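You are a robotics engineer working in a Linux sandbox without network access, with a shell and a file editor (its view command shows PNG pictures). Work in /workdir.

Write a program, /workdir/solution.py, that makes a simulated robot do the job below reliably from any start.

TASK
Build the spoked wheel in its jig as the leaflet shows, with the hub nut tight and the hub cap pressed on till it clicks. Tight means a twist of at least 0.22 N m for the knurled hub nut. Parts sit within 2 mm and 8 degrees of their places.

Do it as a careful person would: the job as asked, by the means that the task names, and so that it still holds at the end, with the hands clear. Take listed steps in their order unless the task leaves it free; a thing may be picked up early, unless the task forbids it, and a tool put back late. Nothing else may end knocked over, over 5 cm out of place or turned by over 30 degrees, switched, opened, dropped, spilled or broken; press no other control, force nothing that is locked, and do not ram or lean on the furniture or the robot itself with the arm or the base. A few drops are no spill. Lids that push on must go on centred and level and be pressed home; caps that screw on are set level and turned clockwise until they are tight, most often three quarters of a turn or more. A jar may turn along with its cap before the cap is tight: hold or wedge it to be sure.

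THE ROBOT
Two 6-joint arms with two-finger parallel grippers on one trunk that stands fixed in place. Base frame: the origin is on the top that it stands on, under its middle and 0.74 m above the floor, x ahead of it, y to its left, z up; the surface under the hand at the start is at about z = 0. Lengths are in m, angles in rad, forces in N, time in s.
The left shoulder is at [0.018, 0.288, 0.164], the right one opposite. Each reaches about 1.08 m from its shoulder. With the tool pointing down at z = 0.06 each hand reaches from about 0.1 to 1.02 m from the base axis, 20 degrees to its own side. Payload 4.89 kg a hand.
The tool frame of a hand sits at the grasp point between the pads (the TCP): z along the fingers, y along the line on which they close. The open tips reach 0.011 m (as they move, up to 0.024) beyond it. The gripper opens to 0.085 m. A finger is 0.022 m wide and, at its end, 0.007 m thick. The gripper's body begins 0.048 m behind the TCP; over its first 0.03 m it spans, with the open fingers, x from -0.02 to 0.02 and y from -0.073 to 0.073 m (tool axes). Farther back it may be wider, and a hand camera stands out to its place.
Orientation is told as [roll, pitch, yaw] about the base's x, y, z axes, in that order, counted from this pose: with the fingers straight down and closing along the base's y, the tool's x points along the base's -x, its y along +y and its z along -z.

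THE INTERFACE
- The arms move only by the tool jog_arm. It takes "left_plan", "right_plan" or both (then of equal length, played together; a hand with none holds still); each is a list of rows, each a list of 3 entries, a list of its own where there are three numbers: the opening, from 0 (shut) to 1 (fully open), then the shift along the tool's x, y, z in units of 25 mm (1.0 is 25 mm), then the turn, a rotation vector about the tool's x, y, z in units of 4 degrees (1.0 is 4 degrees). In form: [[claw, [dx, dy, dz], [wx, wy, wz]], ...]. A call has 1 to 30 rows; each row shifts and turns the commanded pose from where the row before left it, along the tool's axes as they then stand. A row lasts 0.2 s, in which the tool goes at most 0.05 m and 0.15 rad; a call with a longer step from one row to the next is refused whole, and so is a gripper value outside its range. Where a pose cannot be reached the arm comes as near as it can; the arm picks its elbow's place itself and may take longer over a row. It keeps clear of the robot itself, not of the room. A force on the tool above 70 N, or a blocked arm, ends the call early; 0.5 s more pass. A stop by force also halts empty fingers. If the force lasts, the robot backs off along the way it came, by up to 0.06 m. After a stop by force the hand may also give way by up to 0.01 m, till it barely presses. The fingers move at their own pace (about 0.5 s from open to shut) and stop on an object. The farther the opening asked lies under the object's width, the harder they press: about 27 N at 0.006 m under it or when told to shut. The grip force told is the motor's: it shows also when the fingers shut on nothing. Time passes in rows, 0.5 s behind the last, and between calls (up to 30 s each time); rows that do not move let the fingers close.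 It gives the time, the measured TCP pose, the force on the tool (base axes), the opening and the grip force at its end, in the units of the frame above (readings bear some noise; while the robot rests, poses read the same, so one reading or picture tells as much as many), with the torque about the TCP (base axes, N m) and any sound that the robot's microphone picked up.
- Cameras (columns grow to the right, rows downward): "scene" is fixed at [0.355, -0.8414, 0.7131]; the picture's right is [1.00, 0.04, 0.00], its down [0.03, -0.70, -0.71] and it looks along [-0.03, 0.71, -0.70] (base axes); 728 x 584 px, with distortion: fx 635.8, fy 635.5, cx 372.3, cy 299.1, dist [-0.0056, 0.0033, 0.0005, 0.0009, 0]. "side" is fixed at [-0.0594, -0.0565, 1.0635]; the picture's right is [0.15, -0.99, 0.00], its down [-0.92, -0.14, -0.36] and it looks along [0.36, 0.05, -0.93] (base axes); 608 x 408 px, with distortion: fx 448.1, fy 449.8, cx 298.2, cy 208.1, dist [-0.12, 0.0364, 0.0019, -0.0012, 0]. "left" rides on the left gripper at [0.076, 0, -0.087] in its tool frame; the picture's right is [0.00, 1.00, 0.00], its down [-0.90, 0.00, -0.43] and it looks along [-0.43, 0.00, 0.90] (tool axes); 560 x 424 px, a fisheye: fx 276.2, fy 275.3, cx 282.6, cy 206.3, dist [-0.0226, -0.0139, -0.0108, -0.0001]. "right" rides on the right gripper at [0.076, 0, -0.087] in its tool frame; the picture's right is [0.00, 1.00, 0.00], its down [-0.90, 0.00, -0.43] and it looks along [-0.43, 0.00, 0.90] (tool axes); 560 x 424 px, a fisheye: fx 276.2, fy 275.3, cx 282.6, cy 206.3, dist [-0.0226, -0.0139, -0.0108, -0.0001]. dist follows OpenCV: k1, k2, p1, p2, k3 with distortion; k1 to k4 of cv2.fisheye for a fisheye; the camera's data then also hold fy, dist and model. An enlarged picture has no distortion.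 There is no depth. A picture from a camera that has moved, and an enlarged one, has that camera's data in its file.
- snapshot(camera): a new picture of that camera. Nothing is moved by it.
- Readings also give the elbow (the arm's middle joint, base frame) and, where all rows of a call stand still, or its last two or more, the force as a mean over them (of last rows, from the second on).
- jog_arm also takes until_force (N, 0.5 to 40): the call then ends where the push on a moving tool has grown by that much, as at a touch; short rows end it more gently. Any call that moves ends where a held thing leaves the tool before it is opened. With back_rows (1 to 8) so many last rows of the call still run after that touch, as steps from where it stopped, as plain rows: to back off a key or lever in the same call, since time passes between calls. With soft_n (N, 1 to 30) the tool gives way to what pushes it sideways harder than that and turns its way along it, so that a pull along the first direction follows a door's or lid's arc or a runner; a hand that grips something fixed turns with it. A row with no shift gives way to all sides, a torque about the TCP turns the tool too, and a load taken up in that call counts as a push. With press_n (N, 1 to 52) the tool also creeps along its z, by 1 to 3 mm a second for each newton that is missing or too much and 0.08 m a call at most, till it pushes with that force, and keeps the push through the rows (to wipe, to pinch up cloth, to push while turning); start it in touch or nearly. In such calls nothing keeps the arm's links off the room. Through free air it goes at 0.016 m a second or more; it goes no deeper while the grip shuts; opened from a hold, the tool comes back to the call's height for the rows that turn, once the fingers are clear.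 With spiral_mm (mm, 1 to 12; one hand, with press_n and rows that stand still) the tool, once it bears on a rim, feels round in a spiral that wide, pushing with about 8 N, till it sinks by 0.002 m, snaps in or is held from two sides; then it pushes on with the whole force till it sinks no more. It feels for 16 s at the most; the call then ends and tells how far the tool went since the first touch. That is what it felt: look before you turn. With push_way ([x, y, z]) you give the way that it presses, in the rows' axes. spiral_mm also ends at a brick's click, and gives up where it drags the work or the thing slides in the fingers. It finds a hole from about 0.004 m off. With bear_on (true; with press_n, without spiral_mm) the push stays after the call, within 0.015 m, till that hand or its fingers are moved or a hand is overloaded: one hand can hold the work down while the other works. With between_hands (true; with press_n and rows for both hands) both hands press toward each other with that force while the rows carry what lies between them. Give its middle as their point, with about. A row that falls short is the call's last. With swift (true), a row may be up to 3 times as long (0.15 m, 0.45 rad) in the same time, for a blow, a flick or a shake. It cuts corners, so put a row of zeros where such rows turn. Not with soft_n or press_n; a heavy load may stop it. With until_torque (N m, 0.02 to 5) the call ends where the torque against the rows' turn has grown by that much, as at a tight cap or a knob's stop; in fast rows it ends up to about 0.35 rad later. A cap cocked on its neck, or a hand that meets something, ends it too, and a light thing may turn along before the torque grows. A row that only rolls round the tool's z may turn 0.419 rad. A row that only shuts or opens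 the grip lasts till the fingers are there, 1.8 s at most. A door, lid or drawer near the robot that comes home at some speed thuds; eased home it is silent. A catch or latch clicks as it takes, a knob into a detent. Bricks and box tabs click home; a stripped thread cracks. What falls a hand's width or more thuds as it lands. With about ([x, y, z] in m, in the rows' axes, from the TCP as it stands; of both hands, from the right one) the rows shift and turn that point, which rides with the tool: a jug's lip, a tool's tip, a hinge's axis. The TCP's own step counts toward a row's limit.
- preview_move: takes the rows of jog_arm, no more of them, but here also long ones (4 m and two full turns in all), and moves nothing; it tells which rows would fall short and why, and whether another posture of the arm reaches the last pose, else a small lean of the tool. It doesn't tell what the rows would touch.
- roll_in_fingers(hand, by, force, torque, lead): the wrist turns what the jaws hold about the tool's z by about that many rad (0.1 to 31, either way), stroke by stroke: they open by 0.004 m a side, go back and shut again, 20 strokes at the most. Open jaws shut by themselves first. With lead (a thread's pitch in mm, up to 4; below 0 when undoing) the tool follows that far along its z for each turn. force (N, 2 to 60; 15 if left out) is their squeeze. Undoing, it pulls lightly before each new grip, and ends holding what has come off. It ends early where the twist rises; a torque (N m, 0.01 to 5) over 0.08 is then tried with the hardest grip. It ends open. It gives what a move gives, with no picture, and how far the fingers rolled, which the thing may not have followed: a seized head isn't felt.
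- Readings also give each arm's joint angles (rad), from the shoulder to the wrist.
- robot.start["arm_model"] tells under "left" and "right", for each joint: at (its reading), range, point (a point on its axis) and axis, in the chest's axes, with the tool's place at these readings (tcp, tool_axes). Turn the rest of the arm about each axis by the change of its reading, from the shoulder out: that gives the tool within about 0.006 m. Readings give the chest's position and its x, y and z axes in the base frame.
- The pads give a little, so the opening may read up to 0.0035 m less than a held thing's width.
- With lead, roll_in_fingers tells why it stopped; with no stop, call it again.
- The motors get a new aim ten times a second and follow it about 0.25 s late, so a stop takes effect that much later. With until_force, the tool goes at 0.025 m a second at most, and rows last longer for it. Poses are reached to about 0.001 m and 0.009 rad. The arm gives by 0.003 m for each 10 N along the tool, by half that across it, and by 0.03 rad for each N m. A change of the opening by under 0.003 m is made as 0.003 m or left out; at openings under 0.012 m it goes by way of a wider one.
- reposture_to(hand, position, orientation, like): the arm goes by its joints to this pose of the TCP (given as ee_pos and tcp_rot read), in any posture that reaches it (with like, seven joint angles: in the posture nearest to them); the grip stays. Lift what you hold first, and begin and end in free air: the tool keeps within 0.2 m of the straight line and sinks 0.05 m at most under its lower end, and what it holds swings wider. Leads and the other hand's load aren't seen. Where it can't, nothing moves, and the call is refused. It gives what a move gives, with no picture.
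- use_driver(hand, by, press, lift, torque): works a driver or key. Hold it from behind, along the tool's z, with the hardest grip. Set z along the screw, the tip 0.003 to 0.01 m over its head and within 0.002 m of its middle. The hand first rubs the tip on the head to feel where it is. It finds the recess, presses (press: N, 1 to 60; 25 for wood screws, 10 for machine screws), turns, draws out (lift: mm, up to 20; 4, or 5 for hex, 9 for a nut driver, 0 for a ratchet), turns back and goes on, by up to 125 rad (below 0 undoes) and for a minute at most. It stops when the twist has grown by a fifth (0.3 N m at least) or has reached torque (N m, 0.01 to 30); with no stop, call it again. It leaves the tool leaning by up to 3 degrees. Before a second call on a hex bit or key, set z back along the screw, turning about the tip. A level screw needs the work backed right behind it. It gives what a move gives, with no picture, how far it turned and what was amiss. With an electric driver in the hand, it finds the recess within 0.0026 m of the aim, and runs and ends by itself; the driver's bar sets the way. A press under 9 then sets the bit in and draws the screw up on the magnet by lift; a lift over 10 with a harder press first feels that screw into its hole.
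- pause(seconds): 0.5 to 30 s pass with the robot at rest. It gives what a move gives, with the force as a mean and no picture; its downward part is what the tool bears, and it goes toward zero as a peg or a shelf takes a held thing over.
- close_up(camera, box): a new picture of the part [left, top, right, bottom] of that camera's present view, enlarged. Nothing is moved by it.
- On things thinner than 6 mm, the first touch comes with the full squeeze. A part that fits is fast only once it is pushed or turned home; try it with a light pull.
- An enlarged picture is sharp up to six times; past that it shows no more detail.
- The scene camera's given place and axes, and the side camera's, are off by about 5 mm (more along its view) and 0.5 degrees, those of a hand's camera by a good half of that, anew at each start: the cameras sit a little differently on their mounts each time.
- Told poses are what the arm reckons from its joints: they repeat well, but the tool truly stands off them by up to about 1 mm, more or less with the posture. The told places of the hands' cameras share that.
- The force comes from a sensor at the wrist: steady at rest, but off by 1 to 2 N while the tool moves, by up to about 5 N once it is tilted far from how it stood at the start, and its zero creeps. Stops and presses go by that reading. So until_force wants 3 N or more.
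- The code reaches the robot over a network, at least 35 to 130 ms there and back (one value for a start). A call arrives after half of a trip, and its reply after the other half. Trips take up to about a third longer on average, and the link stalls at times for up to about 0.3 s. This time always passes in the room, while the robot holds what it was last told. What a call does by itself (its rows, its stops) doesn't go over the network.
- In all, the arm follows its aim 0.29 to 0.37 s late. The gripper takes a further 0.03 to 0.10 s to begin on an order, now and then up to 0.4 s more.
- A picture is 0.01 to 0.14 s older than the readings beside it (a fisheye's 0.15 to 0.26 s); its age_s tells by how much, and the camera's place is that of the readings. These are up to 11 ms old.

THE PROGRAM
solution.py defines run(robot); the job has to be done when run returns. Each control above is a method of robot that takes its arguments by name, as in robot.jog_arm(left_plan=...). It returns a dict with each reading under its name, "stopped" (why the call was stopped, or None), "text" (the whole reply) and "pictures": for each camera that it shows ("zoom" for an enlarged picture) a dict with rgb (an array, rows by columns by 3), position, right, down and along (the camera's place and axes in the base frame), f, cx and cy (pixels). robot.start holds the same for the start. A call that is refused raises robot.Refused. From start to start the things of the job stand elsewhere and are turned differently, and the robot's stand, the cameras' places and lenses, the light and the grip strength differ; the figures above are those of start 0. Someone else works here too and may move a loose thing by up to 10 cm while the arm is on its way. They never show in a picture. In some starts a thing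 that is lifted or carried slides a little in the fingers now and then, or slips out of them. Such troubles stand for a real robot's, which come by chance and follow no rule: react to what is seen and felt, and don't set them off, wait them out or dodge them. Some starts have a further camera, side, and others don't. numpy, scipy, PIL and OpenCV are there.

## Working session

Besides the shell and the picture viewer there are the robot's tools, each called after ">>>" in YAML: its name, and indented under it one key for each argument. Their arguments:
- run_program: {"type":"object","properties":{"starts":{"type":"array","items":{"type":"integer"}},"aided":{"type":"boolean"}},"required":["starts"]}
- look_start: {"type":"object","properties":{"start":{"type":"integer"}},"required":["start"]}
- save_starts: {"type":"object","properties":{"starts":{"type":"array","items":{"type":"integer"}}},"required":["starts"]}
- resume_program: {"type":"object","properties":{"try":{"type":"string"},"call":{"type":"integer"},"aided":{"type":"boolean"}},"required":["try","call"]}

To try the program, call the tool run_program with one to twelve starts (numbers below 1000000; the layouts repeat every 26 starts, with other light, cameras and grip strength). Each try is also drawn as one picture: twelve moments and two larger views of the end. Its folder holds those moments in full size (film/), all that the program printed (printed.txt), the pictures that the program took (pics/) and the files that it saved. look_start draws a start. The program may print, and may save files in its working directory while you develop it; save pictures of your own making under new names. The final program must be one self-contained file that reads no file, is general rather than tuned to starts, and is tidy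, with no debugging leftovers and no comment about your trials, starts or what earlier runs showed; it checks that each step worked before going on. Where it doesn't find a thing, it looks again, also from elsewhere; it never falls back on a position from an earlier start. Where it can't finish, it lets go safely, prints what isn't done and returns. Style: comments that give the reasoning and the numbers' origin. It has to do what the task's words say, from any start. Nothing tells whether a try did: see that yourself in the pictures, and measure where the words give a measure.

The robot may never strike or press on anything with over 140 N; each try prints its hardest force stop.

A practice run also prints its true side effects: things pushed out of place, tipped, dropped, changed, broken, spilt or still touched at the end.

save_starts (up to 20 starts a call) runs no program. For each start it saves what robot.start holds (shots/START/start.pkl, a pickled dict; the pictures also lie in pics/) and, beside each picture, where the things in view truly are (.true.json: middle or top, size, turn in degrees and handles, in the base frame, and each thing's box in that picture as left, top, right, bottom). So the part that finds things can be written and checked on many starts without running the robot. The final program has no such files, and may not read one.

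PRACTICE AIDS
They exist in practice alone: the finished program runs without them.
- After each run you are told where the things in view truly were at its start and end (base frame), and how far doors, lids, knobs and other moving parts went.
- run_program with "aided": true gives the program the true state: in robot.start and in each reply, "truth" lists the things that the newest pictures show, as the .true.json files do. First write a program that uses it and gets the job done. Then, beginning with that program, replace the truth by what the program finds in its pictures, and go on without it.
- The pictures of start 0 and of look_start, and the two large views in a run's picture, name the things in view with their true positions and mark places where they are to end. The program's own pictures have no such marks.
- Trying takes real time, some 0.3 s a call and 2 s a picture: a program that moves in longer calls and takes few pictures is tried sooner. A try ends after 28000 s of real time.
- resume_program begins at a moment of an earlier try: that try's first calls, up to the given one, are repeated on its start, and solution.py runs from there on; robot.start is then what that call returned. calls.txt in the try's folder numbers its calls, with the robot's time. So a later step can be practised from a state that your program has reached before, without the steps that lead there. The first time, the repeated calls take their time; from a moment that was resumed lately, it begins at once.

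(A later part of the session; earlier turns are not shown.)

>>> run_program:
  starts: [1041,1042,1043,1047,1049,1052,1054,1055,1056,1058,1060,1065]

```text
start 1041: the program ran to its end; ended at 804 s after 446 calls; force stops 0; side effects: none; picture: runs/041_start1041/film.png
truly, at the start (base frame, m): wheel hub middle [0.07, 0.201, 0.031], turned -33.0 degrees; slotted hub ring middle [0.402, 0.253, 0.008], turned 67.0 degrees; hub cover middle [0.371, -0.206, 0.005], turned -13.0 degrees; steel spoke middle [0.224, 0.325, 0.022], turned 3.0 degrees; steel spoke middle [0.227, 0.286, 0.022], turned 3.0 degrees; steel spoke middle [0.229, 0.247, 0.022], turned 5.0 degrees; steel spoke middle [0.232, 0.208, 0.022], turned 6.0 degrees; steel spoke middle [0.235, 0.169, 0.022], turned 4.0 degrees; steel spoke middle [0.192, -0.234, 0.022], turned 9.0 degrees; steel spoke middle [0.198, -0.273, 0.022], turned 8.0 degrees; steel spoke middle [0.204, -0.311, 0.022], turned 7.0 degrees; steel spoke middle [0.209, -0.35, 0.022], turned 8.0 degrees; steel spoke middle [0.215, -0.388, 0.022], turned 9.0 degrees; flanged axle bush middle [0.302, -0.481, 0.018], turned 175.0 degrees; knurled hub nut middle [0.499, -0.336, 0.006], turned -139.0 degrees; domed hub cap middle [0.378, -0.406, 0.012], turned 116.0 degrees
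truly, at the end (base frame, m): wheel hub middle [0.306, -0.034, 0.046], turned -91.0 degrees; slotted hub ring middle [0.305, -0.034, 0.04], turned 89.0 degrees; hub cover middle [0.306, -0.034, 0.052], turned -14.0 degrees; steel spoke middle [0.367, -0.035, 0.029], turned 0.0 degrees; steel spoke middle [0.325, 0.023, 0.029], turned 72.0 degrees; steel spoke middle [0.257, 0.001, 0.029], turned 144.0 degrees; steel spoke middle [0.257, -0.069, 0.029], turned -144.0 degrees; steel spoke middle [0.325, -0.092, 0.029], turned -71.0 degrees; steel spoke middle [0.355, 0.001, 0.046], turned 36.0 degrees; steel spoke middle [0.246, -0.034, 0.046], turned -180.0 degrees; steel spoke middle [0.288, 0.023, 0.046], turned 108.0 degrees; steel spoke middle [0.287, -0.092, 0.046], turned -107.0 degrees; steel spoke middle [0.355, -0.07, 0.046], turned -35.0 degrees; flanged axle bush middle [0.306, -0.035, 0.067], turned -165.0 degrees; knurled hub nut middle [0.306, -0.034, 0.062], turned -154.0 degrees; domed hub cap middle [0.306, -0.034, 0.081], turned 139.0 degrees
The wheel is built, the nut is tight and the cap has clicked.

start 1042: the program ran to its end; ended at 926 s after 467 calls; force stops 0; side effects: none; picture: runs/041_start1042/film.png
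truly, at the start (base frame, m): wheel hub middle [0.389, 0.129, 0.031], turned -29.0 degrees; slotted hub ring middle [0.432, 0.276, 0.008], turned -118.0 degrees; hub cover middle [0.321, -0.47, 0.005], turned 83.0 degrees; steel spoke middle [0.269, 0.294, 0.022], turned 2.0 degrees; steel spoke middle [0.271, 0.255, 0.022], turned 3.0 degrees; steel spoke middle [0.274, 0.216, 0.022], turned 4.0 degrees; steel spoke middle [0.276, 0.177, 0.022], turned 5.0 degrees; steel spoke middle [0.279, 0.138, 0.022], turned 4.0 degrees; steel spoke middle [0.267, -0.222, 0.022], turned 1.0 degrees; steel spoke middle [0.266, -0.261, 0.022], turned -1.0 degrees; steel spoke middle [0.266, -0.3, 0.022], turned -2.0 degrees; steel spoke middle [0.266, -0.339, 0.022], turned -1.0 degrees; steel spoke middle [0.265, -0.378, 0.022], turned 1.0 degrees; flanged axle bush middle [0.414, -0.374, 0.018], turned 128.0 degrees; knurled hub nut middle [0.087, -0.189, 0.006], turned 56.0 degrees; domed hub cap middle [0.162, -0.256, 0.012], turned 154.0 degrees
truly, at the end (base frame, m): wheel hub middle [0.306, -0.035, 0.046], turned -22.0 degrees; slotted hub ring middle [0.306, -0.035, 0.04], turned -130.0 degrees; hub cover middle [0.306, -0.035, 0.052], turned 167.0 degrees; steel spoke middle [0.256, -0.07, 0.029], turned -144.0 degrees; steel spoke middle [0.355, -0.001, 0.046], turned 36.0 degrees; steel spoke middle [0.288, 0.023, 0.046], turned 109.0 degrees; steel spoke middle [0.323, -0.092, 0.029], turned -72.0 degrees; steel spoke middle [0.258, 0.002, 0.029], turned 145.0 degrees; steel spoke middle [0.326, 0.022, 0.029], turned 73.0 degrees; steel spoke middle [0.366, -0.036, 0.029], turned 1.0 degrees; steel spoke middle [0.354, -0.071, 0.046], turned -36.0 degrees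; steel spoke middle [0.286, -0.092, 0.046], turned -108.0 degrees; steel spoke middle [0.246, -0.034, 0.046], turned -179.0 degrees; flanged axle bush middle [0.306, -0.035, 0.067], turned 172.0 degrees; knurled hub nut middle [0.306, -0.035, 0.062], turned 24.0 degrees; domed hub cap middle [0.306, -0.035, 0.081], turned 177.0 degrees
upper spoke 1: the spoke slipped out of the fingers
The wheel is built, the nut is tight and the cap has clicked.

start 1043: the simulator could not run this start; take another

start 1047: the program ran to its end; ended at 989 s after 530 calls; force stops 0; side effects: none; picture: runs/041_start1047/film.png
truly, at the start (base frame, m): wheel hub middle [0.358, 0.211, 0.031], turned -40.0 degrees; slotted hub ring middle [0.366, 0.314, 0.008], turned 166.0 degrees; hub cover middle [0.396, -0.52, 0.005], turned 44.0 degrees; steel spoke middle [0.201, 0.233, 0.022], turned 5.0 degrees; steel spoke middle [0.206, 0.194, 0.022], turned 6.0 degrees; steel spoke middle [0.21, 0.155, 0.022], turned 7.0 degrees; steel spoke middle [0.215, 0.117, 0.022], turned 8.0 degrees; steel spoke middle [0.219, 0.078, 0.022], turned 7.0 degrees; steel spoke middle [0.275, -0.249, 0.022], turned -4.0 degrees; steel spoke middle [0.272, -0.288, 0.022], turned -6.0 degrees; steel spoke middle [0.268, -0.327, 0.022], turned -7.0 degrees; steel spoke middle [0.264, -0.365, 0.022], turned -6.0 degrees; steel spoke middle [0.26, -0.404, 0.022], turned -4.0 degrees; flanged axle bush middle [0.377, -0.302, 0.018], turned 141.0 degrees; knurled hub nut middle [0.413, -0.24, 0.006], turned 144.0 degrees; domed hub cap middle [0.463, -0.437, 0.012], turned 43.0 degrees
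truly, at the end (base frame, m): wheel hub middle [0.306, -0.085, 0.046], turned -91.0 degrees; slotted hub ring middle [0.305, -0.085, 0.04], turned 161.0 degrees; hub cover middle [0.306, -0.085, 0.052], turned 119.0 degrees; steel spoke middle [0.257, -0.12, 0.029], turned -144.0 degrees; steel spoke middle [0.355, -0.051, 0.046], turned 36.0 degrees; steel spoke middle [0.324, -0.143, 0.029], turned -72.0 degrees; steel spoke middle [0.258, -0.05, 0.029], turned 143.0 degrees; steel spoke middle [0.325, -0.029, 0.029], turned 72.0 degrees; steel spoke middle [0.366, -0.086, 0.029], turned 0.0 degrees; steel spoke middle [0.246, -0.084, 0.046], turned -180.0 degrees; steel spoke middle [0.288, -0.028, 0.046], turned 108.0 degrees; steel spoke middle [0.286, -0.142, 0.046], turned -108.0 degrees; steel spoke middle [0.354, -0.121, 0.046], turned -36.0 degrees; flanged axle bush middle [0.306, -0.086, 0.067], turned -177.0 degrees; knurled hub nut middle [0.306, -0.085, 0.062], turned 148.0 degrees; domed hub cap middle [0.306, -0.085, 0.081], turned 111.0 degrees
lower spoke 3: the spoke slipped out of the fingers
cover: the cover was not between the fingers as they closed
bush: the bush slipped out of the fingers
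The wheel is built, the nut is tight and the cap has clicked.

start 1049: the program ran to its end; ended at 1106 s after 625 calls; force stops 0; side effects: none; picture: runs/041_start1049/film.png
truly, at the start (base frame, m): wheel hub middle [0.376, 0.262, 0.031], turned -137.0 degrees; slotted hub ring middle [0.364, 0.14, 0.008], turned 7.0 degrees; hub cover middle [0.356, -0.253, 0.005], turned 92.0 degrees; steel spoke middle [0.181, 0.274, 0.022], turned 23.0 degrees; steel spoke middle [0.198, 0.238, 0.022], turned 23.0 degrees; steel spoke middle [0.214, 0.203, 0.022], turned 25.0 degrees; steel spoke middle [0.23, 0.167, 0.022], turned 26.0 degrees; steel spoke middle [0.246, 0.131, 0.022], turned 25.0 degrees; steel spoke middle [0.218, -0.257, 0.022], turned 17.0 degrees; steel spoke middle [0.229, -0.295, 0.022], turned 16.0 degrees; steel spoke middle [0.24, -0.332, 0.022], turned 14.0 degrees; steel spoke middle [0.25, -0.37, 0.022], turned 15.0 degrees; steel spoke middle [0.261, -0.407, 0.022], turned 17.0 degrees; flanged axle bush middle [0.2, -0.502, 0.018], turned 141.0 degrees; knurled hub nut middle [0.377, -0.446, 0.006], turned -3.0 degrees; domed hub cap middle [0.491, -0.377, 0.012], turned -89.0 degrees
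truly, at the end (base frame, m): wheel hub middle [0.306, -0.085, 0.046], turned -164.0 degrees; slotted hub ring middle [0.306, -0.084, 0.04], turned 16.0 degrees; hub cover middle [0.306, -0.085, 0.052], turned 94.0 degrees; steel spoke middle [0.257, -0.119, 0.029], turned -144.0 degrees; steel spoke middle [0.324, -0.142, 0.029], turned -71.0 degrees; steel spoke middle [0.258, -0.049, 0.029], turned 144.0 degrees; steel spoke middle [0.325, -0.027, 0.029], turned 72.0 degrees; steel spoke middle [0.367, -0.085, 0.029], turned 0.0 degrees; steel spoke middle [0.355, -0.05, 0.046], turned 36.0 degrees; steel spoke middle [0.288, -0.027, 0.046], turned 108.0 degrees; steel spoke middle [0.286, -0.142, 0.046], turned -107.0 degrees; steel spoke middle [0.354, -0.121, 0.046], turned -36.0 degrees; steel spoke middle [0.246, -0.084, 0.046], turned -179.0 degrees; flanged axle bush middle [0.306, -0.084, 0.067], turned -164.0 degrees; knurled hub nut middle [0.306, -0.085, 0.062], turned 0.0 degrees; domed hub cap middle [0.306, -0.085, 0.081], turned -44.0 degrees
lower spoke 1: the spoke slipped out of the fingers
lower spoke 3: the spoke slipped out of the fingers
upper spoke 1: the spoke slipped out of the fingers
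bush: the bush was not between the fingers as they closed
The wheel is built, the nut is tight and the cap has clicked.

start 1052: the program ran to its end; ended at 832 s after 449 calls; force stops 0; side effects: none; picture: runs/041_start1052/film.png
truly, at the start (base frame, m): wheel hub middle [0.379, 0.221, 0.031], turned -90.0 degrees; slotted hub ring middle [0.371, 0.338, 0.008], turned -73.0 degrees; hub cover middle [0.101, -0.202, 0.005], turned -19.0 degrees; steel spoke middle [0.236, 0.287, 0.022], turned 6.0 degrees; steel spoke middle [0.241, 0.249, 0.022], turned 6.0 degrees; steel spoke middle [0.246, 0.21, 0.022], turned 8.0 degrees; steel spoke middle [0.25, 0.171, 0.022], turned 8.0 degrees; steel spoke middle [0.255, 0.132, 0.022], turned 7.0 degrees; steel spoke middle [0.256, -0.219, 0.022], turned 1.0 degrees; steel spoke middle [0.256, -0.258, 0.022], turned 0.0 degrees; steel spoke middle [0.256, -0.297, 0.022], turned -1.0 degrees; steel spoke middle [0.256, -0.336, 0.022], turned 0.0 degrees; steel spoke middle [0.256, -0.375, 0.022], turned 1.0 degrees; flanged axle bush middle [0.419, -0.358, 0.018], turned 146.0 degrees; knurled hub nut middle [0.484, -0.389, 0.006], turned -93.0 degrees; domed hub cap middle [0.426, -0.411, 0.012], turned 9.0 degrees
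truly, at the end (base frame, m): wheel hub middle [0.306, -0.035, 0.046], turned -92.0 degrees; slotted hub ring middle [0.305, -0.035, 0.04], turned -56.0 degrees; hub cover middle [0.306, -0.035, 0.052], turned 2.0 degrees; steel spoke middle [0.367, -0.035, 0.029], turned 1.0 degrees; steel spoke middle [0.325, 0.023, 0.029], turned 72.0 degrees; steel spoke middle [0.257, 0.001, 0.029], turned 144.0 degrees; steel spoke middle [0.257, -0.07, 0.029], turned -144.0 degrees; steel spoke middle [0.324, -0.092, 0.029], turned -71.0 degrees; steel spoke middle [0.355, 0.0, 0.046], turned 36.0 degrees; steel spoke middle [0.288, 0.023, 0.046], turned 108.0 degrees; steel spoke middle [0.286, -0.092, 0.046], turned -107.0 degrees; steel spoke middle [0.245, -0.034, 0.046], turned -180.0 degrees; steel spoke middle [0.355, -0.071, 0.046], turned -35.0 degrees; flanged axle bush middle [0.306, -0.036, 0.067], turned 146.0 degrees; knurled hub nut middle [0.306, -0.035, 0.062], turned -109.0 degrees; domed hub cap middle [0.306, -0.035, 0.081], turned 31.0 degrees
The wheel is built, the nut is tight and the cap has clicked.

start 1054: the program ran to its end; ended at 839 s after 475 calls; force stops 0; side effects: none; picture: runs/041_start1054/film.png
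truly, at the start (base frame, m): wheel hub middle [0.301, 0.236, 0.031], turned 3.0 degrees; slotted hub ring middle [0.369, 0.12, 0.008], turned -29.0 degrees; hub cover middle [-0.01, -0.202, 0.005], turned 132.0 degrees; steel spoke middle [0.142, 0.253, 0.022], turned -4.0 degrees; steel spoke middle [0.14, 0.214, 0.022], turned -4.0 degrees; steel spoke middle [0.138, 0.175, 0.022], turned -3.0 degrees; steel spoke middle [0.136, 0.136, 0.022], turned -2.0 degrees; steel spoke middle [0.133, 0.097, 0.022], turned -3.0 degrees; steel spoke middle [0.215, -0.259, 0.022], turned -1.0 degrees; steel spoke middle [0.214, -0.298, 0.022], turned -2.0 degrees; steel spoke middle [0.213, -0.337, 0.022], turned -3.0 degrees; steel spoke middle [0.212, -0.376, 0.022], turned -2.0 degrees; steel spoke middle [0.21, -0.415, 0.022], turned -1.0 degrees; flanged axle bush middle [0.404, -0.367, 0.018], turned -136.0 degrees; knurled hub nut middle [0.214, -0.486, 0.006], turned -17.0 degrees; domed hub cap middle [0.34, -0.284, 0.012], turned -154.0 degrees
truly, at the end (base frame, m): wheel hub middle [0.256, -0.085, 0.046], turned -21.0 degrees; slotted hub ring middle [0.256, -0.085, 0.04], turned -56.0 degrees; hub cover middle [0.256, -0.085, 0.052], turned 175.0 degrees; steel spoke middle [0.317, -0.086, 0.029], turned 1.0 degrees; steel spoke middle [0.207, -0.12, 0.029], turned -144.0 degrees; steel spoke middle [0.274, -0.143, 0.029], turned -71.0 degrees; steel spoke middle [0.275, -0.028, 0.029], turned 72.0 degrees; steel spoke middle [0.208, -0.049, 0.029], turned 144.0 degrees; steel spoke middle [0.306, -0.05, 0.046], turned 36.0 degrees; steel spoke middle [0.238, -0.027, 0.046], turned 108.0 degrees; steel spoke middle [0.196, -0.084, 0.046], turned -179.0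 degrees; steel spoke middle [0.236, -0.142, 0.046], turned -107.0 degrees; steel spoke middle [0.305, -0.121, 0.046], turned -35.0 degrees; flanged axle bush middle [0.255, -0.085, 0.067], turned -136.0 degrees; knurled hub nut middle [0.256, -0.085, 0.062], turned -13.0 degrees; domed hub cap middle [0.256, -0.085, 0.081], turned -154.0 degrees
The wheel is built, the nut is tight and the cap has clicked.

start 1055: the program ran to its end; ended at 890 s after 479 calls; force stops 0; side effects: none; picture: runs/041_start1055/film.png
truly, at the start (base frame, m): wheel hub middle [0.39, 0.417, 0.031], turned 153.0 degrees; slotted hub ring middle [0.347, 0.165, 0.008], turned 26.0 degrees; hub cover middle [0.498, -0.319, 0.005], turned -170.0 degrees; steel spoke middle [0.18, 0.329, 0.022], turned 10.0 degrees; steel spoke middle [0.187, 0.291, 0.022], turned 10.0 degrees; steel spoke middle [0.195, 0.252, 0.022], turned 12.0 degrees; steel spoke middle [0.202, 0.214, 0.022], turned 13.0 degrees; steel spoke middle [0.21, 0.176, 0.022], turned 11.0 degrees; steel spoke middle [0.18, -0.221, 0.022], turned 17.0 degrees; steel spoke middle [0.191, -0.259, 0.022], turned 15.0 degrees; steel spoke middle [0.201, -0.296, 0.022], turned 14.0 degrees; steel spoke middle [0.212, -0.334, 0.022], turned 15.0 degrees; steel spoke middle [0.222, -0.372, 0.022], turned 17.0 degrees; flanged axle bush middle [0.218, -0.475, 0.018], turned -54.0 degrees; knurled hub nut middle [0.305, -0.454, 0.006], turned -41.0 degrees; domed hub cap middle [0.348, -0.213, 0.012], turned -95.0 degrees
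truly, at the end (base frame, m): wheel hub middle [0.306, -0.035, 0.046], turned 125.0 degrees; slotted hub ring middle [0.305, -0.035, 0.04], turned 17.0 degrees; hub cover middle [0.306, -0.036, 0.052], turned -171.0 degrees; steel spoke middle [0.366, -0.035, 0.029], turned 1.0 degrees; steel spoke middle [0.257, -0.07, 0.029], turned -144.0 degrees; steel spoke middle [0.324, -0.093, 0.029], turned -71.0 degrees; steel spoke middle [0.325, 0.023, 0.029], turned 72.0 degrees; steel spoke middle [0.258, 0.001, 0.029], turned 144.0 degrees; steel spoke middle [0.355, 0.001, 0.046], turned 36.0 degrees; steel spoke middle [0.246, -0.034, 0.046], turned -180.0 degrees; steel spoke middle [0.288, 0.023, 0.046], turned 108.0 degrees; steel spoke middle [0.287, -0.092, 0.046], turned -107.0 degrees; steel spoke middle [0.355, -0.071, 0.046], turned -35.0 degrees; flanged axle bush middle [0.305, -0.035, 0.067], turned -34.0 degrees; knurled hub nut middle [0.306, -0.035, 0.062], turned -40.0 degrees; domed hub cap middle [0.306, -0.035, 0.081], turned -101.0 degrees
cap: the cap was not between the fingers as they closed
The wheel is built, the nut is tight and the cap has clicked.

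start 1056: the program ran to its end; ended at 920 s after 517 calls; force stops 0; side effects: none; picture: runs/041_start1056/film.png
truly, at the start (base frame, m): wheel hub middle [0.329, 0.398, 0.031], turned 93.0 degrees; slotted hub ring middle [0.368, 0.196, 0.008], turned -64.0 degrees; hub cover middle [0.359, -0.233, 0.005], turned 59.0 degrees; steel spoke middle [0.255, 0.289, 0.022], turned -12.0 degrees; steel spoke middle [0.248, 0.251, 0.022], turned -12.0 degrees; steel spoke middle [0.241, 0.212, 0.022], turned -10.0 degrees; steel spoke middle [0.233, 0.174, 0.022], turned -9.0 degrees; steel spoke middle [0.226, 0.136, 0.022], turned -11.0 degrees; steel spoke middle [0.2, -0.216, 0.022], turned 12.0 degrees; steel spoke middle [0.207, -0.254, 0.022], turned 10.0 degrees; steel spoke middle [0.215, -0.292, 0.022], turned 9.0 degrees; steel spoke middle [0.222, -0.331, 0.022], turned 10.0 degrees; steel spoke middle [0.229, -0.369, 0.022], turned 12.0 degrees; flanged axle bush middle [0.584, -0.268, 0.018], turned -112.0 degrees; knurled hub nut middle [0.322, -0.391, 0.006], turned 168.0 degrees; domed hub cap middle [0.457, -0.268, 0.012], turned -156.0 degrees
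truly, at the end (base frame, m): wheel hub middle [0.306, -0.035, 0.046], turned 53.0 degrees; slotted hub ring middle [0.306, -0.034, 0.04], turned -55.0 degrees; hub cover middle [0.305, -0.035, 0.052], turned 58.0 degrees; steel spoke middle [0.258, 0.001, 0.029], turned 144.0 degrees; steel spoke middle [0.325, 0.022, 0.029], turned 72.0 degrees; steel spoke middle [0.366, -0.035, 0.029], turned 0.0 degrees; steel spoke middle [0.324, -0.092, 0.029], turned -72.0 degrees; steel spoke middle [0.256, -0.07, 0.029], turned -144.0 degrees; steel spoke middle [0.288, 0.023, 0.046], turned 108.0 degrees; steel spoke middle [0.355, 0.0, 0.046], turned 36.0 degrees; steel spoke middle [0.287, -0.092, 0.046], turned -108.0 degrees; steel spoke middle [0.354, -0.07, 0.046], turned -36.0 degrees; steel spoke middle [0.245, -0.034, 0.046], turned -179.0 degrees; flanged axle bush middle [0.306, -0.035, 0.067], turned -90.0 degrees; knurled hub nut middle [0.306, -0.035, 0.062], turned 174.0 degrees; domed hub cap middle [0.306, -0.035, 0.081], turned -110.0 degrees
ring: the ring was not between the fingers as they closed
The wheel is built, the nut is tight and the cap has clicked.

start 1058: the program ran to its end; ended at 913 s after 501 calls; force stops 0; side effects: none; picture: runs/041_start1058/film.png
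truly, at the start (base frame, m): wheel hub middle [0.293, 0.419, 0.031], turned -93.0 degrees; slotted hub ring middle [0.392, 0.154, 0.008], turned 81.0 degrees; hub cover middle [0.356, -0.2, 0.005], turned -117.0 degrees; steel spoke middle [0.213, 0.309, 0.022], turned 4.0 degrees; steel spoke middle [0.216, 0.271, 0.022], turned 4.0 degrees; steel spoke middle [0.22, 0.232, 0.022], turned 6.0 degrees; steel spoke middle [0.223, 0.193, 0.022], turned 7.0 degrees; steel spoke middle [0.227, 0.154, 0.022], turned 5.0 degrees; steel spoke middle [0.17, -0.205, 0.022], turned 23.0 degrees; steel spoke middle [0.184, -0.241, 0.022], turned 21.0 degrees; steel spoke middle [0.198, -0.278, 0.022], turned 20.0 degrees; steel spoke middle [0.213, -0.314, 0.022], turned 21.0 degrees; steel spoke middle [0.227, -0.35, 0.022], turned 23.0 degrees; flanged axle bush middle [0.314, -0.276, 0.018], turned -19.0 degrees; knurled hub nut middle [0.435, -0.313, 0.006], turned -75.0 degrees; domed hub cap middle [0.564, -0.386, 0.012], turned -64.0 degrees
truly, at the end (base frame, m): wheel hub middle [0.306, -0.036, 0.046], turned -165.0 degrees; slotted hub ring middle [0.306, -0.035, 0.04], turned 88.0 degrees; hub cover middle [0.306, -0.035, 0.052], turned -120.0 degrees; steel spoke middle [0.257, -0.07, 0.029], turned -144.0 degrees; steel spoke middle [0.324, -0.093, 0.029], turned -71.0 degrees; steel spoke middle [0.258, 0.001, 0.029], turned 144.0 degrees; steel spoke middle [0.325, 0.022, 0.029], turned 73.0 degrees; steel spoke middle [0.367, -0.036, 0.029], turned 1.0 degrees; steel spoke middle [0.288, 0.023, 0.046], turned 108.0 degrees; steel spoke middle [0.355, 0.0, 0.046], turned 37.0 degrees; steel spoke middle [0.287, -0.092, 0.046], turned -108.0 degrees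; steel spoke middle [0.355, -0.071, 0.046], turned -35.0 degrees; steel spoke middle [0.245, -0.034, 0.046], turned -180.0 degrees; flanged axle bush middle [0.306, -0.036, 0.067], turned 3.0 degrees; knurled hub nut middle [0.306, -0.036, 0.062], turned -102.0 degrees; domed hub cap middle [0.306, -0.036, 0.081], turned -64.0 degrees
lower spoke 5: the spoke slipped out of the fingers
nut: the nut slipped out of the fingers
The wheel is built, the nut is tight and the cap has clicked.

start 1060: the program ran to its end; ended at 819 s after 454 calls; force stops 0; side effects: none; picture: runs/041_start1060/film.png
truly, at the start (base frame, m): wheel hub middle [0.426, 0.155, 0.031], turned -169.0 degrees; slotted hub ring middle [0.175, 0.304, 0.008], turned 29.0 degrees; hub cover middle [0.43, -0.27, 0.005], turned -180.0 degrees; steel spoke middle [0.295, 0.354, 0.022], turned -9.0 degrees; steel spoke middle [0.289, 0.316, 0.022], turned -9.0 degrees; steel spoke middle [0.284, 0.277, 0.022], turned -8.0 degrees; steel spoke middle [0.278, 0.239, 0.022], turned -7.0 degrees; steel spoke middle [0.273, 0.2, 0.022], turned -8.0 degrees; steel spoke middle [0.24, -0.193, 0.022], turned 4.0 degrees; steel spoke middle [0.242, -0.232, 0.022], turned 3.0 degrees; steel spoke middle [0.244, -0.271, 0.022], turned 2.0 degrees; steel spoke middle [0.246, -0.31, 0.022], turned 3.0 degrees; steel spoke middle [0.248, -0.349, 0.022], turned 4.0 degrees; flanged axle bush middle [0.536, -0.246, 0.018], turned -179.0 degrees; knurled hub nut middle [0.28, -0.414, 0.006], turned -43.0 degrees; domed hub cap middle [0.457, -0.41, 0.012], turned 77.0 degrees
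truly, at the end (base frame, m): wheel hub middle [0.306, -0.035, 0.046], turned -164.0 degrees; slotted hub ring middle [0.306, -0.035, 0.04], turned 17.0 degrees; hub cover middle [0.306, -0.035, 0.052], turned 179.0 degrees; steel spoke middle [0.288, 0.023, 0.046], turned 108.0 degrees; steel spoke middle [0.356, 0.001, 0.046], turned 36.0 degrees; steel spoke middle [0.324, -0.093, 0.029], turned -71.0 degrees; steel spoke middle [0.258, 0.001, 0.029], turned 144.0 degrees; steel spoke middle [0.257, -0.07, 0.029], turned -144.0 degrees; steel spoke middle [0.325, 0.022, 0.029], turned 72.0 degrees; steel spoke middle [0.366, -0.035, 0.029], turned 1.0 degrees; steel spoke middle [0.287, -0.092, 0.046], turned -107.0 degrees; steel spoke middle [0.246, -0.034, 0.046], turned -180.0 degrees; steel spoke middle [0.355, -0.071, 0.046], turned -36.0 degrees; flanged axle bush middle [0.306, -0.035, 0.067], turned -179.0 degrees; knurled hub nut middle [0.306, -0.035, 0.062], turned -42.0 degrees; domed hub cap middle [0.306, -0.035, 0.081], turned 99.0 degrees
The wheel is built, the nut is tight and the cap has clicked.

start 1065: the program ran to its end; ended at 812 s after 453 calls; force stops 0; side effects: none; picture: runs/041_start1065/film.png
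truly, at the start (base frame, m): wheel hub middle [0.553, 0.238, 0.031], turned 60.0 degrees; slotted hub ring middle [0.345, 0.25, 0.008], turned 32.0 degrees; hub cover middle [0.449, -0.237, 0.005], turned 148.0 degrees; steel spoke middle [0.21, 0.331, 0.022], turned -13.0 degrees; steel spoke middle [0.202, 0.293, 0.022], turned -13.0 degrees; steel spoke middle [0.194, 0.255, 0.022], turned -11.0 degrees; steel spoke middle [0.186, 0.216, 0.022], turned -10.0 degrees; steel spoke middle [0.178, 0.178, 0.022], turned -12.0 degrees; steel spoke middle [0.232, -0.213, 0.022], turned -8.0 degrees; steel spoke middle [0.225, -0.251, 0.022], turned -10.0 degrees; steel spoke middle [0.219, -0.29, 0.022], turned -11.0 degrees; steel spoke middle [0.212, -0.328, 0.022], turned -10.0 degrees; steel spoke middle [0.206, -0.366, 0.022], turned -8.0 degrees; flanged axle bush middle [0.358, -0.443, 0.018], turned -66.0 degrees; knurled hub nut middle [0.458, -0.421, 0.006], turned 17.0 degrees; domed hub cap middle [0.606, -0.343, 0.012], turned -83.0 degrees
truly, at the end (base frame, m): wheel hub middle [0.306, -0.034, 0.046], turned 51.0 degrees; slotted hub ring middle [0.306, -0.034, 0.04], turned 16.0 degrees; hub cover middle [0.306, -0.035, 0.052], turned 146.0 degrees; steel spoke middle [0.257, -0.069, 0.029], turned -143.0 degrees; steel spoke middle [0.355, 0.001, 0.046], turned 37.0 degrees; steel spoke middle [0.324, -0.092, 0.029], turned -71.0 degrees; steel spoke middle [0.325, 0.023, 0.029], turned 73.0 degrees; steel spoke middle [0.258, 0.002, 0.029], turned 144.0 degrees; steel spoke middle [0.367, -0.035, 0.029], turned 1.0 degrees; steel spoke middle [0.288, 0.023, 0.046], turned 109.0 degrees; steel spoke middle [0.245, -0.033, 0.046], turned -179.0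 degrees; steel spoke middle [0.355, -0.07, 0.046], turned -35.0 degrees; steel spoke middle [0.287, -0.092, 0.046], turned -107.0 degrees; flanged axle bush middle [0.306, -0.035, 0.067], turned -45.0 degrees; knurled hub nut middle [0.306, -0.034, 0.062], turned -7.0 degrees; domed hub cap middle [0.306, -0.034, 0.081], turned -39.0 degrees
The wheel is built, the nut is tight and the cap has clicked.
```

```bash
cd /workdir && cmp solution.py dev/old/solution_041.py && echo same && wc -l solution.py && python3 -m py_compile solution.py && echo compiles && ls -d runs/041_* && ls runs/041_start1049 runs/041_start1049/film && for d in runs/041_*; do echo == $d; tail -n 3 $d/printed.txt 2>/dev/null; done
```

```text
same
2287 solution.py
compiles
runs/041_start1041
runs/041_start1042
runs/041_start1047
runs/041_start1049
runs/041_start1052
runs/041_start1054
runs/041_start1055
runs/041_start1056
runs/041_start1058
runs/041_start1060
runs/041_start1065
runs/041_start1049:
calls.txt
film
film.png
pics
printed.txt
solution.py

runs/041_start1049/film:
00_0s.png
01_29s.png
02_86s.png
03_131s.png
04_188s.png
05_239s.png
06_329s.png
07_411s.png
08_518s.png
09_713s.png
10_908s.png
11_1106s.png
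== runs/041_start1041
The wheel is built, the nut is tight and the cap has clicked.
== runs/041_start1042
upper spoke 1: the spoke slipped out of the fingers
The wheel is built, the nut is tight and the cap has clicked.
== runs/041_start1047
cover: the cover was not between the fingers as they closed
bush: the bush slipped out of the fingers
The wheel is built, the nut is tight and the cap has clicked.
== runs/041_start1049
upper spoke 1: the spoke slipped out of the fingers
bush: the bush was not between the fingers as they closed
The wheel is built, the nut is tight and the cap has clicked.
== runs/041_start1052
The wheel is built, the nut is tight and the cap has clicked.
== runs/041_start1054
The wheel is built, the nut is tight and the cap has clicked.
== runs/041_start1055
cap: the cap was not between the fingers as they closed
The wheel is built, the nut is tight and the cap has clicked.
== runs/041_start1056
ring: the ring was not between the fingers as they closed
The wheel is built, the nut is tight and the cap has clicked.
== runs/041_start1058
lower spoke 5: the spoke slipped out of the fingers
nut: the nut slipped out of the fingers
The wheel is built, the nut is tight and the cap has clicked.
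== runs/041_start1060
The wheel is built, the nut is tight and the cap has clicked.
== runs/041_start1065
The wheel is built, the nut is tight and the cap has clicked.
```

```bash
cd /workdir && grep -nE "open\(|pickle|np\.load|np\.save|imwrite|imread|truth|\.json" solution.py | head; grep -niE "#.*(start [0-9]|trial|earlier run|practice|debug)" solution.py | head
```

```text
1041:    def way_into_open(self, part, side, tool):
1987:        way = self.bench.way_into_open(part, arm.side, grasp.tool)
```

View /workdir/runs/041_start1049/film.png

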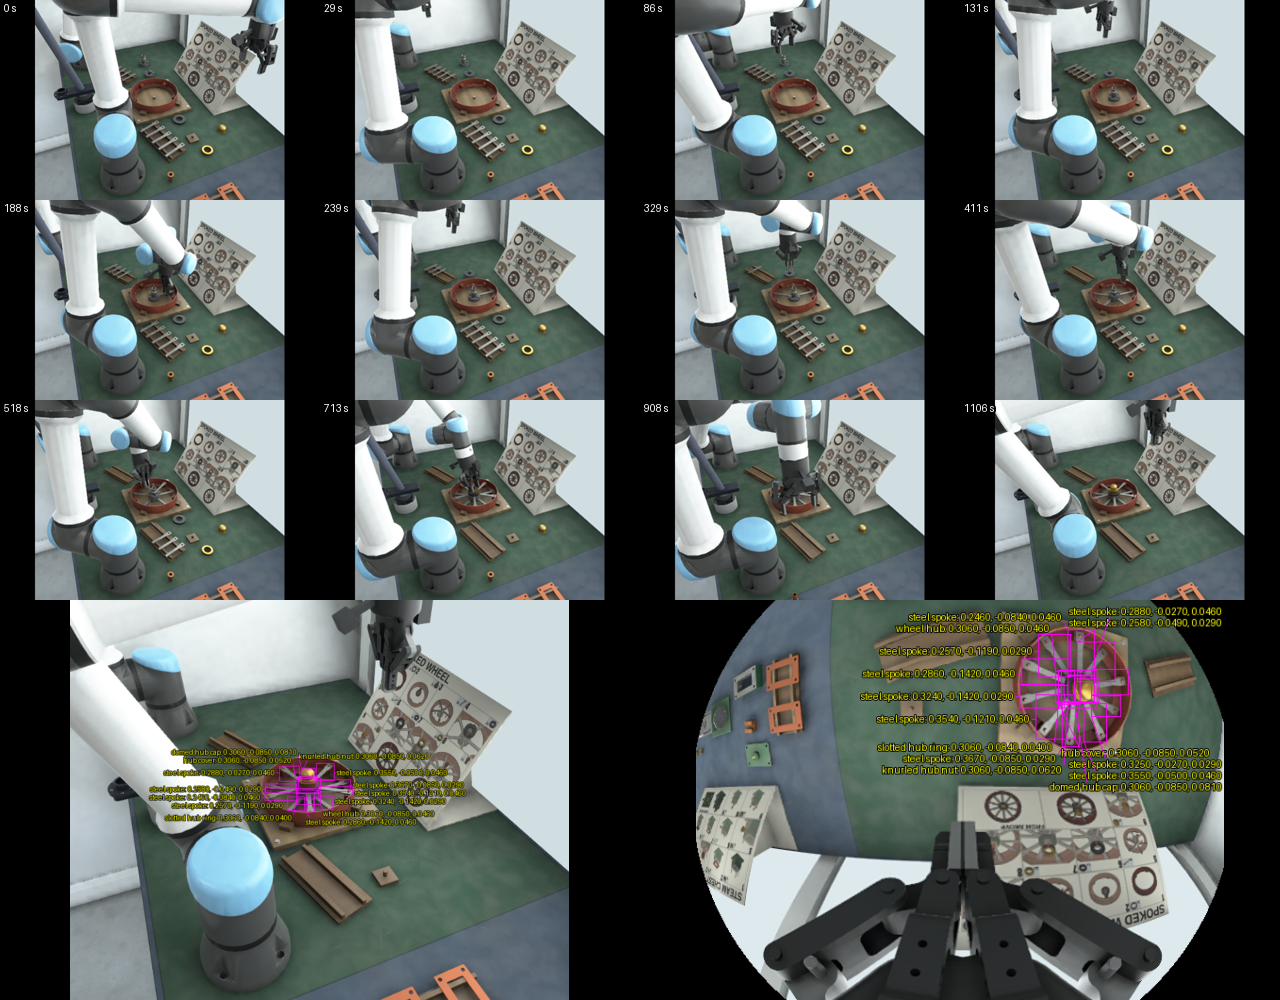

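View /workdir/runs/041_start1058/film.png

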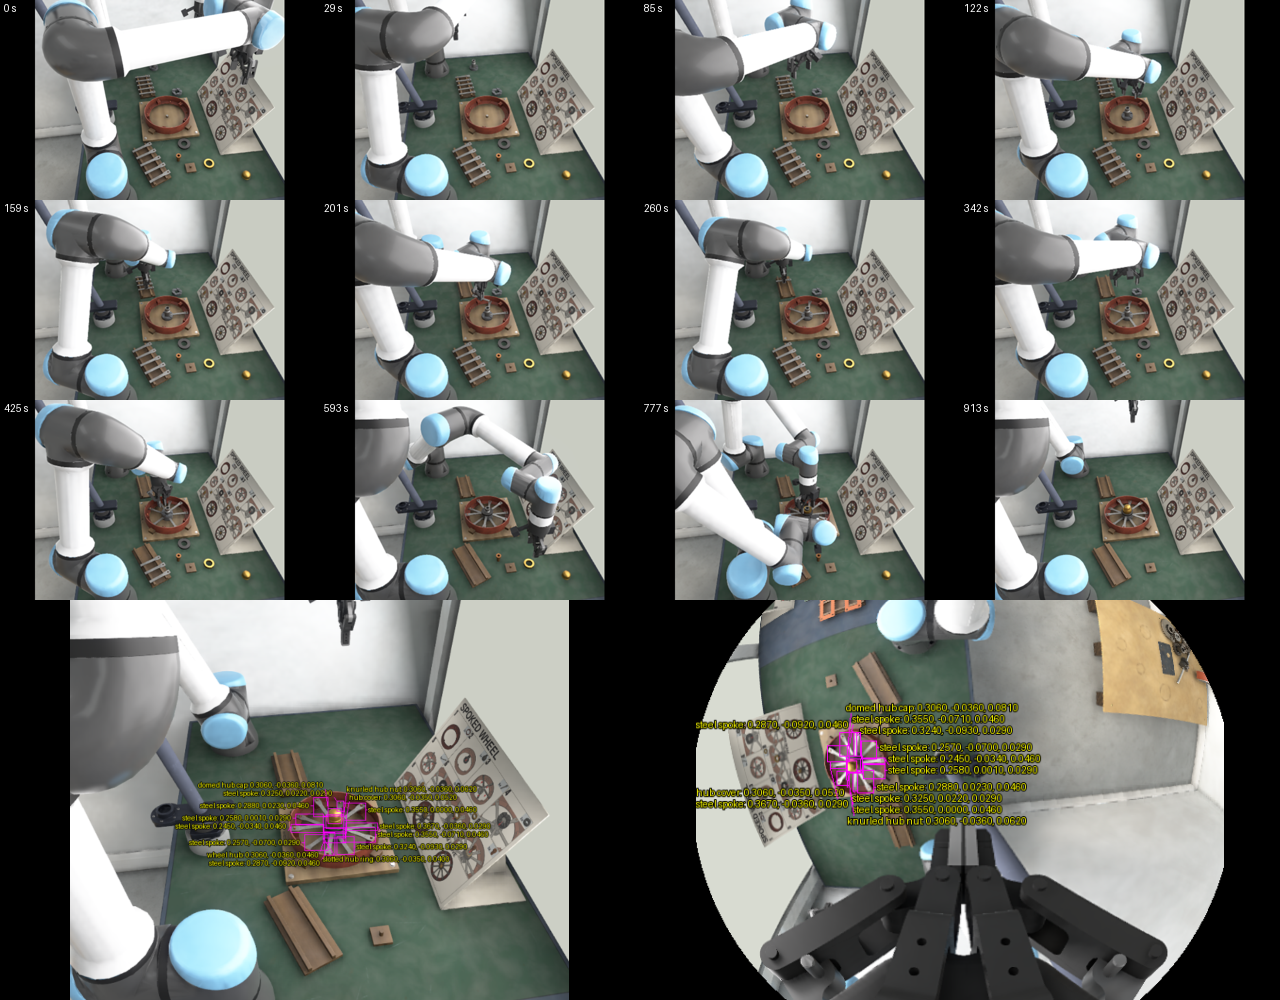

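```bash
cd /workdir && cmp solution.py runs/041_start1049/solution.py && echo same_as_run; grep -c slipped runs/041_*/printed.txt; grep -c "not between" runs/041_*/printed.txt
```

```text
same_as_run
runs/041_start1041/printed.txt:0
runs/041_start1042/printed.txt:1
runs/041_start1047/printed.txt:2
runs/041_start1049/printed.txt:3
runs/041_start1052/printed.txt:0
runs/041_start1054/printed.txt:0
runs/041_start1055/printed.txt:0
runs/041_start1056/printed.txt:0
runs/041_start1058/printed.txt:2
runs/041_start1060/printed.txt:0
runs/041_start1065/printed.txt:0
runs/041_start1041/printed.txt:0
runs/041_start1042/printed.txt:0
runs/041_start1047/printed.txt:1
runs/041_start1049/printed.txt:1
runs/041_start1052/printed.txt:0
runs/041_start1054/printed.txt:0
runs/041_start1055/printed.txt:1
runs/041_start1056/printed.txt:1
runs/041_start1058/printed.txt:0
runs/041_start1060/printed.txt:0
runs/041_start1065/printed.txt:0
```

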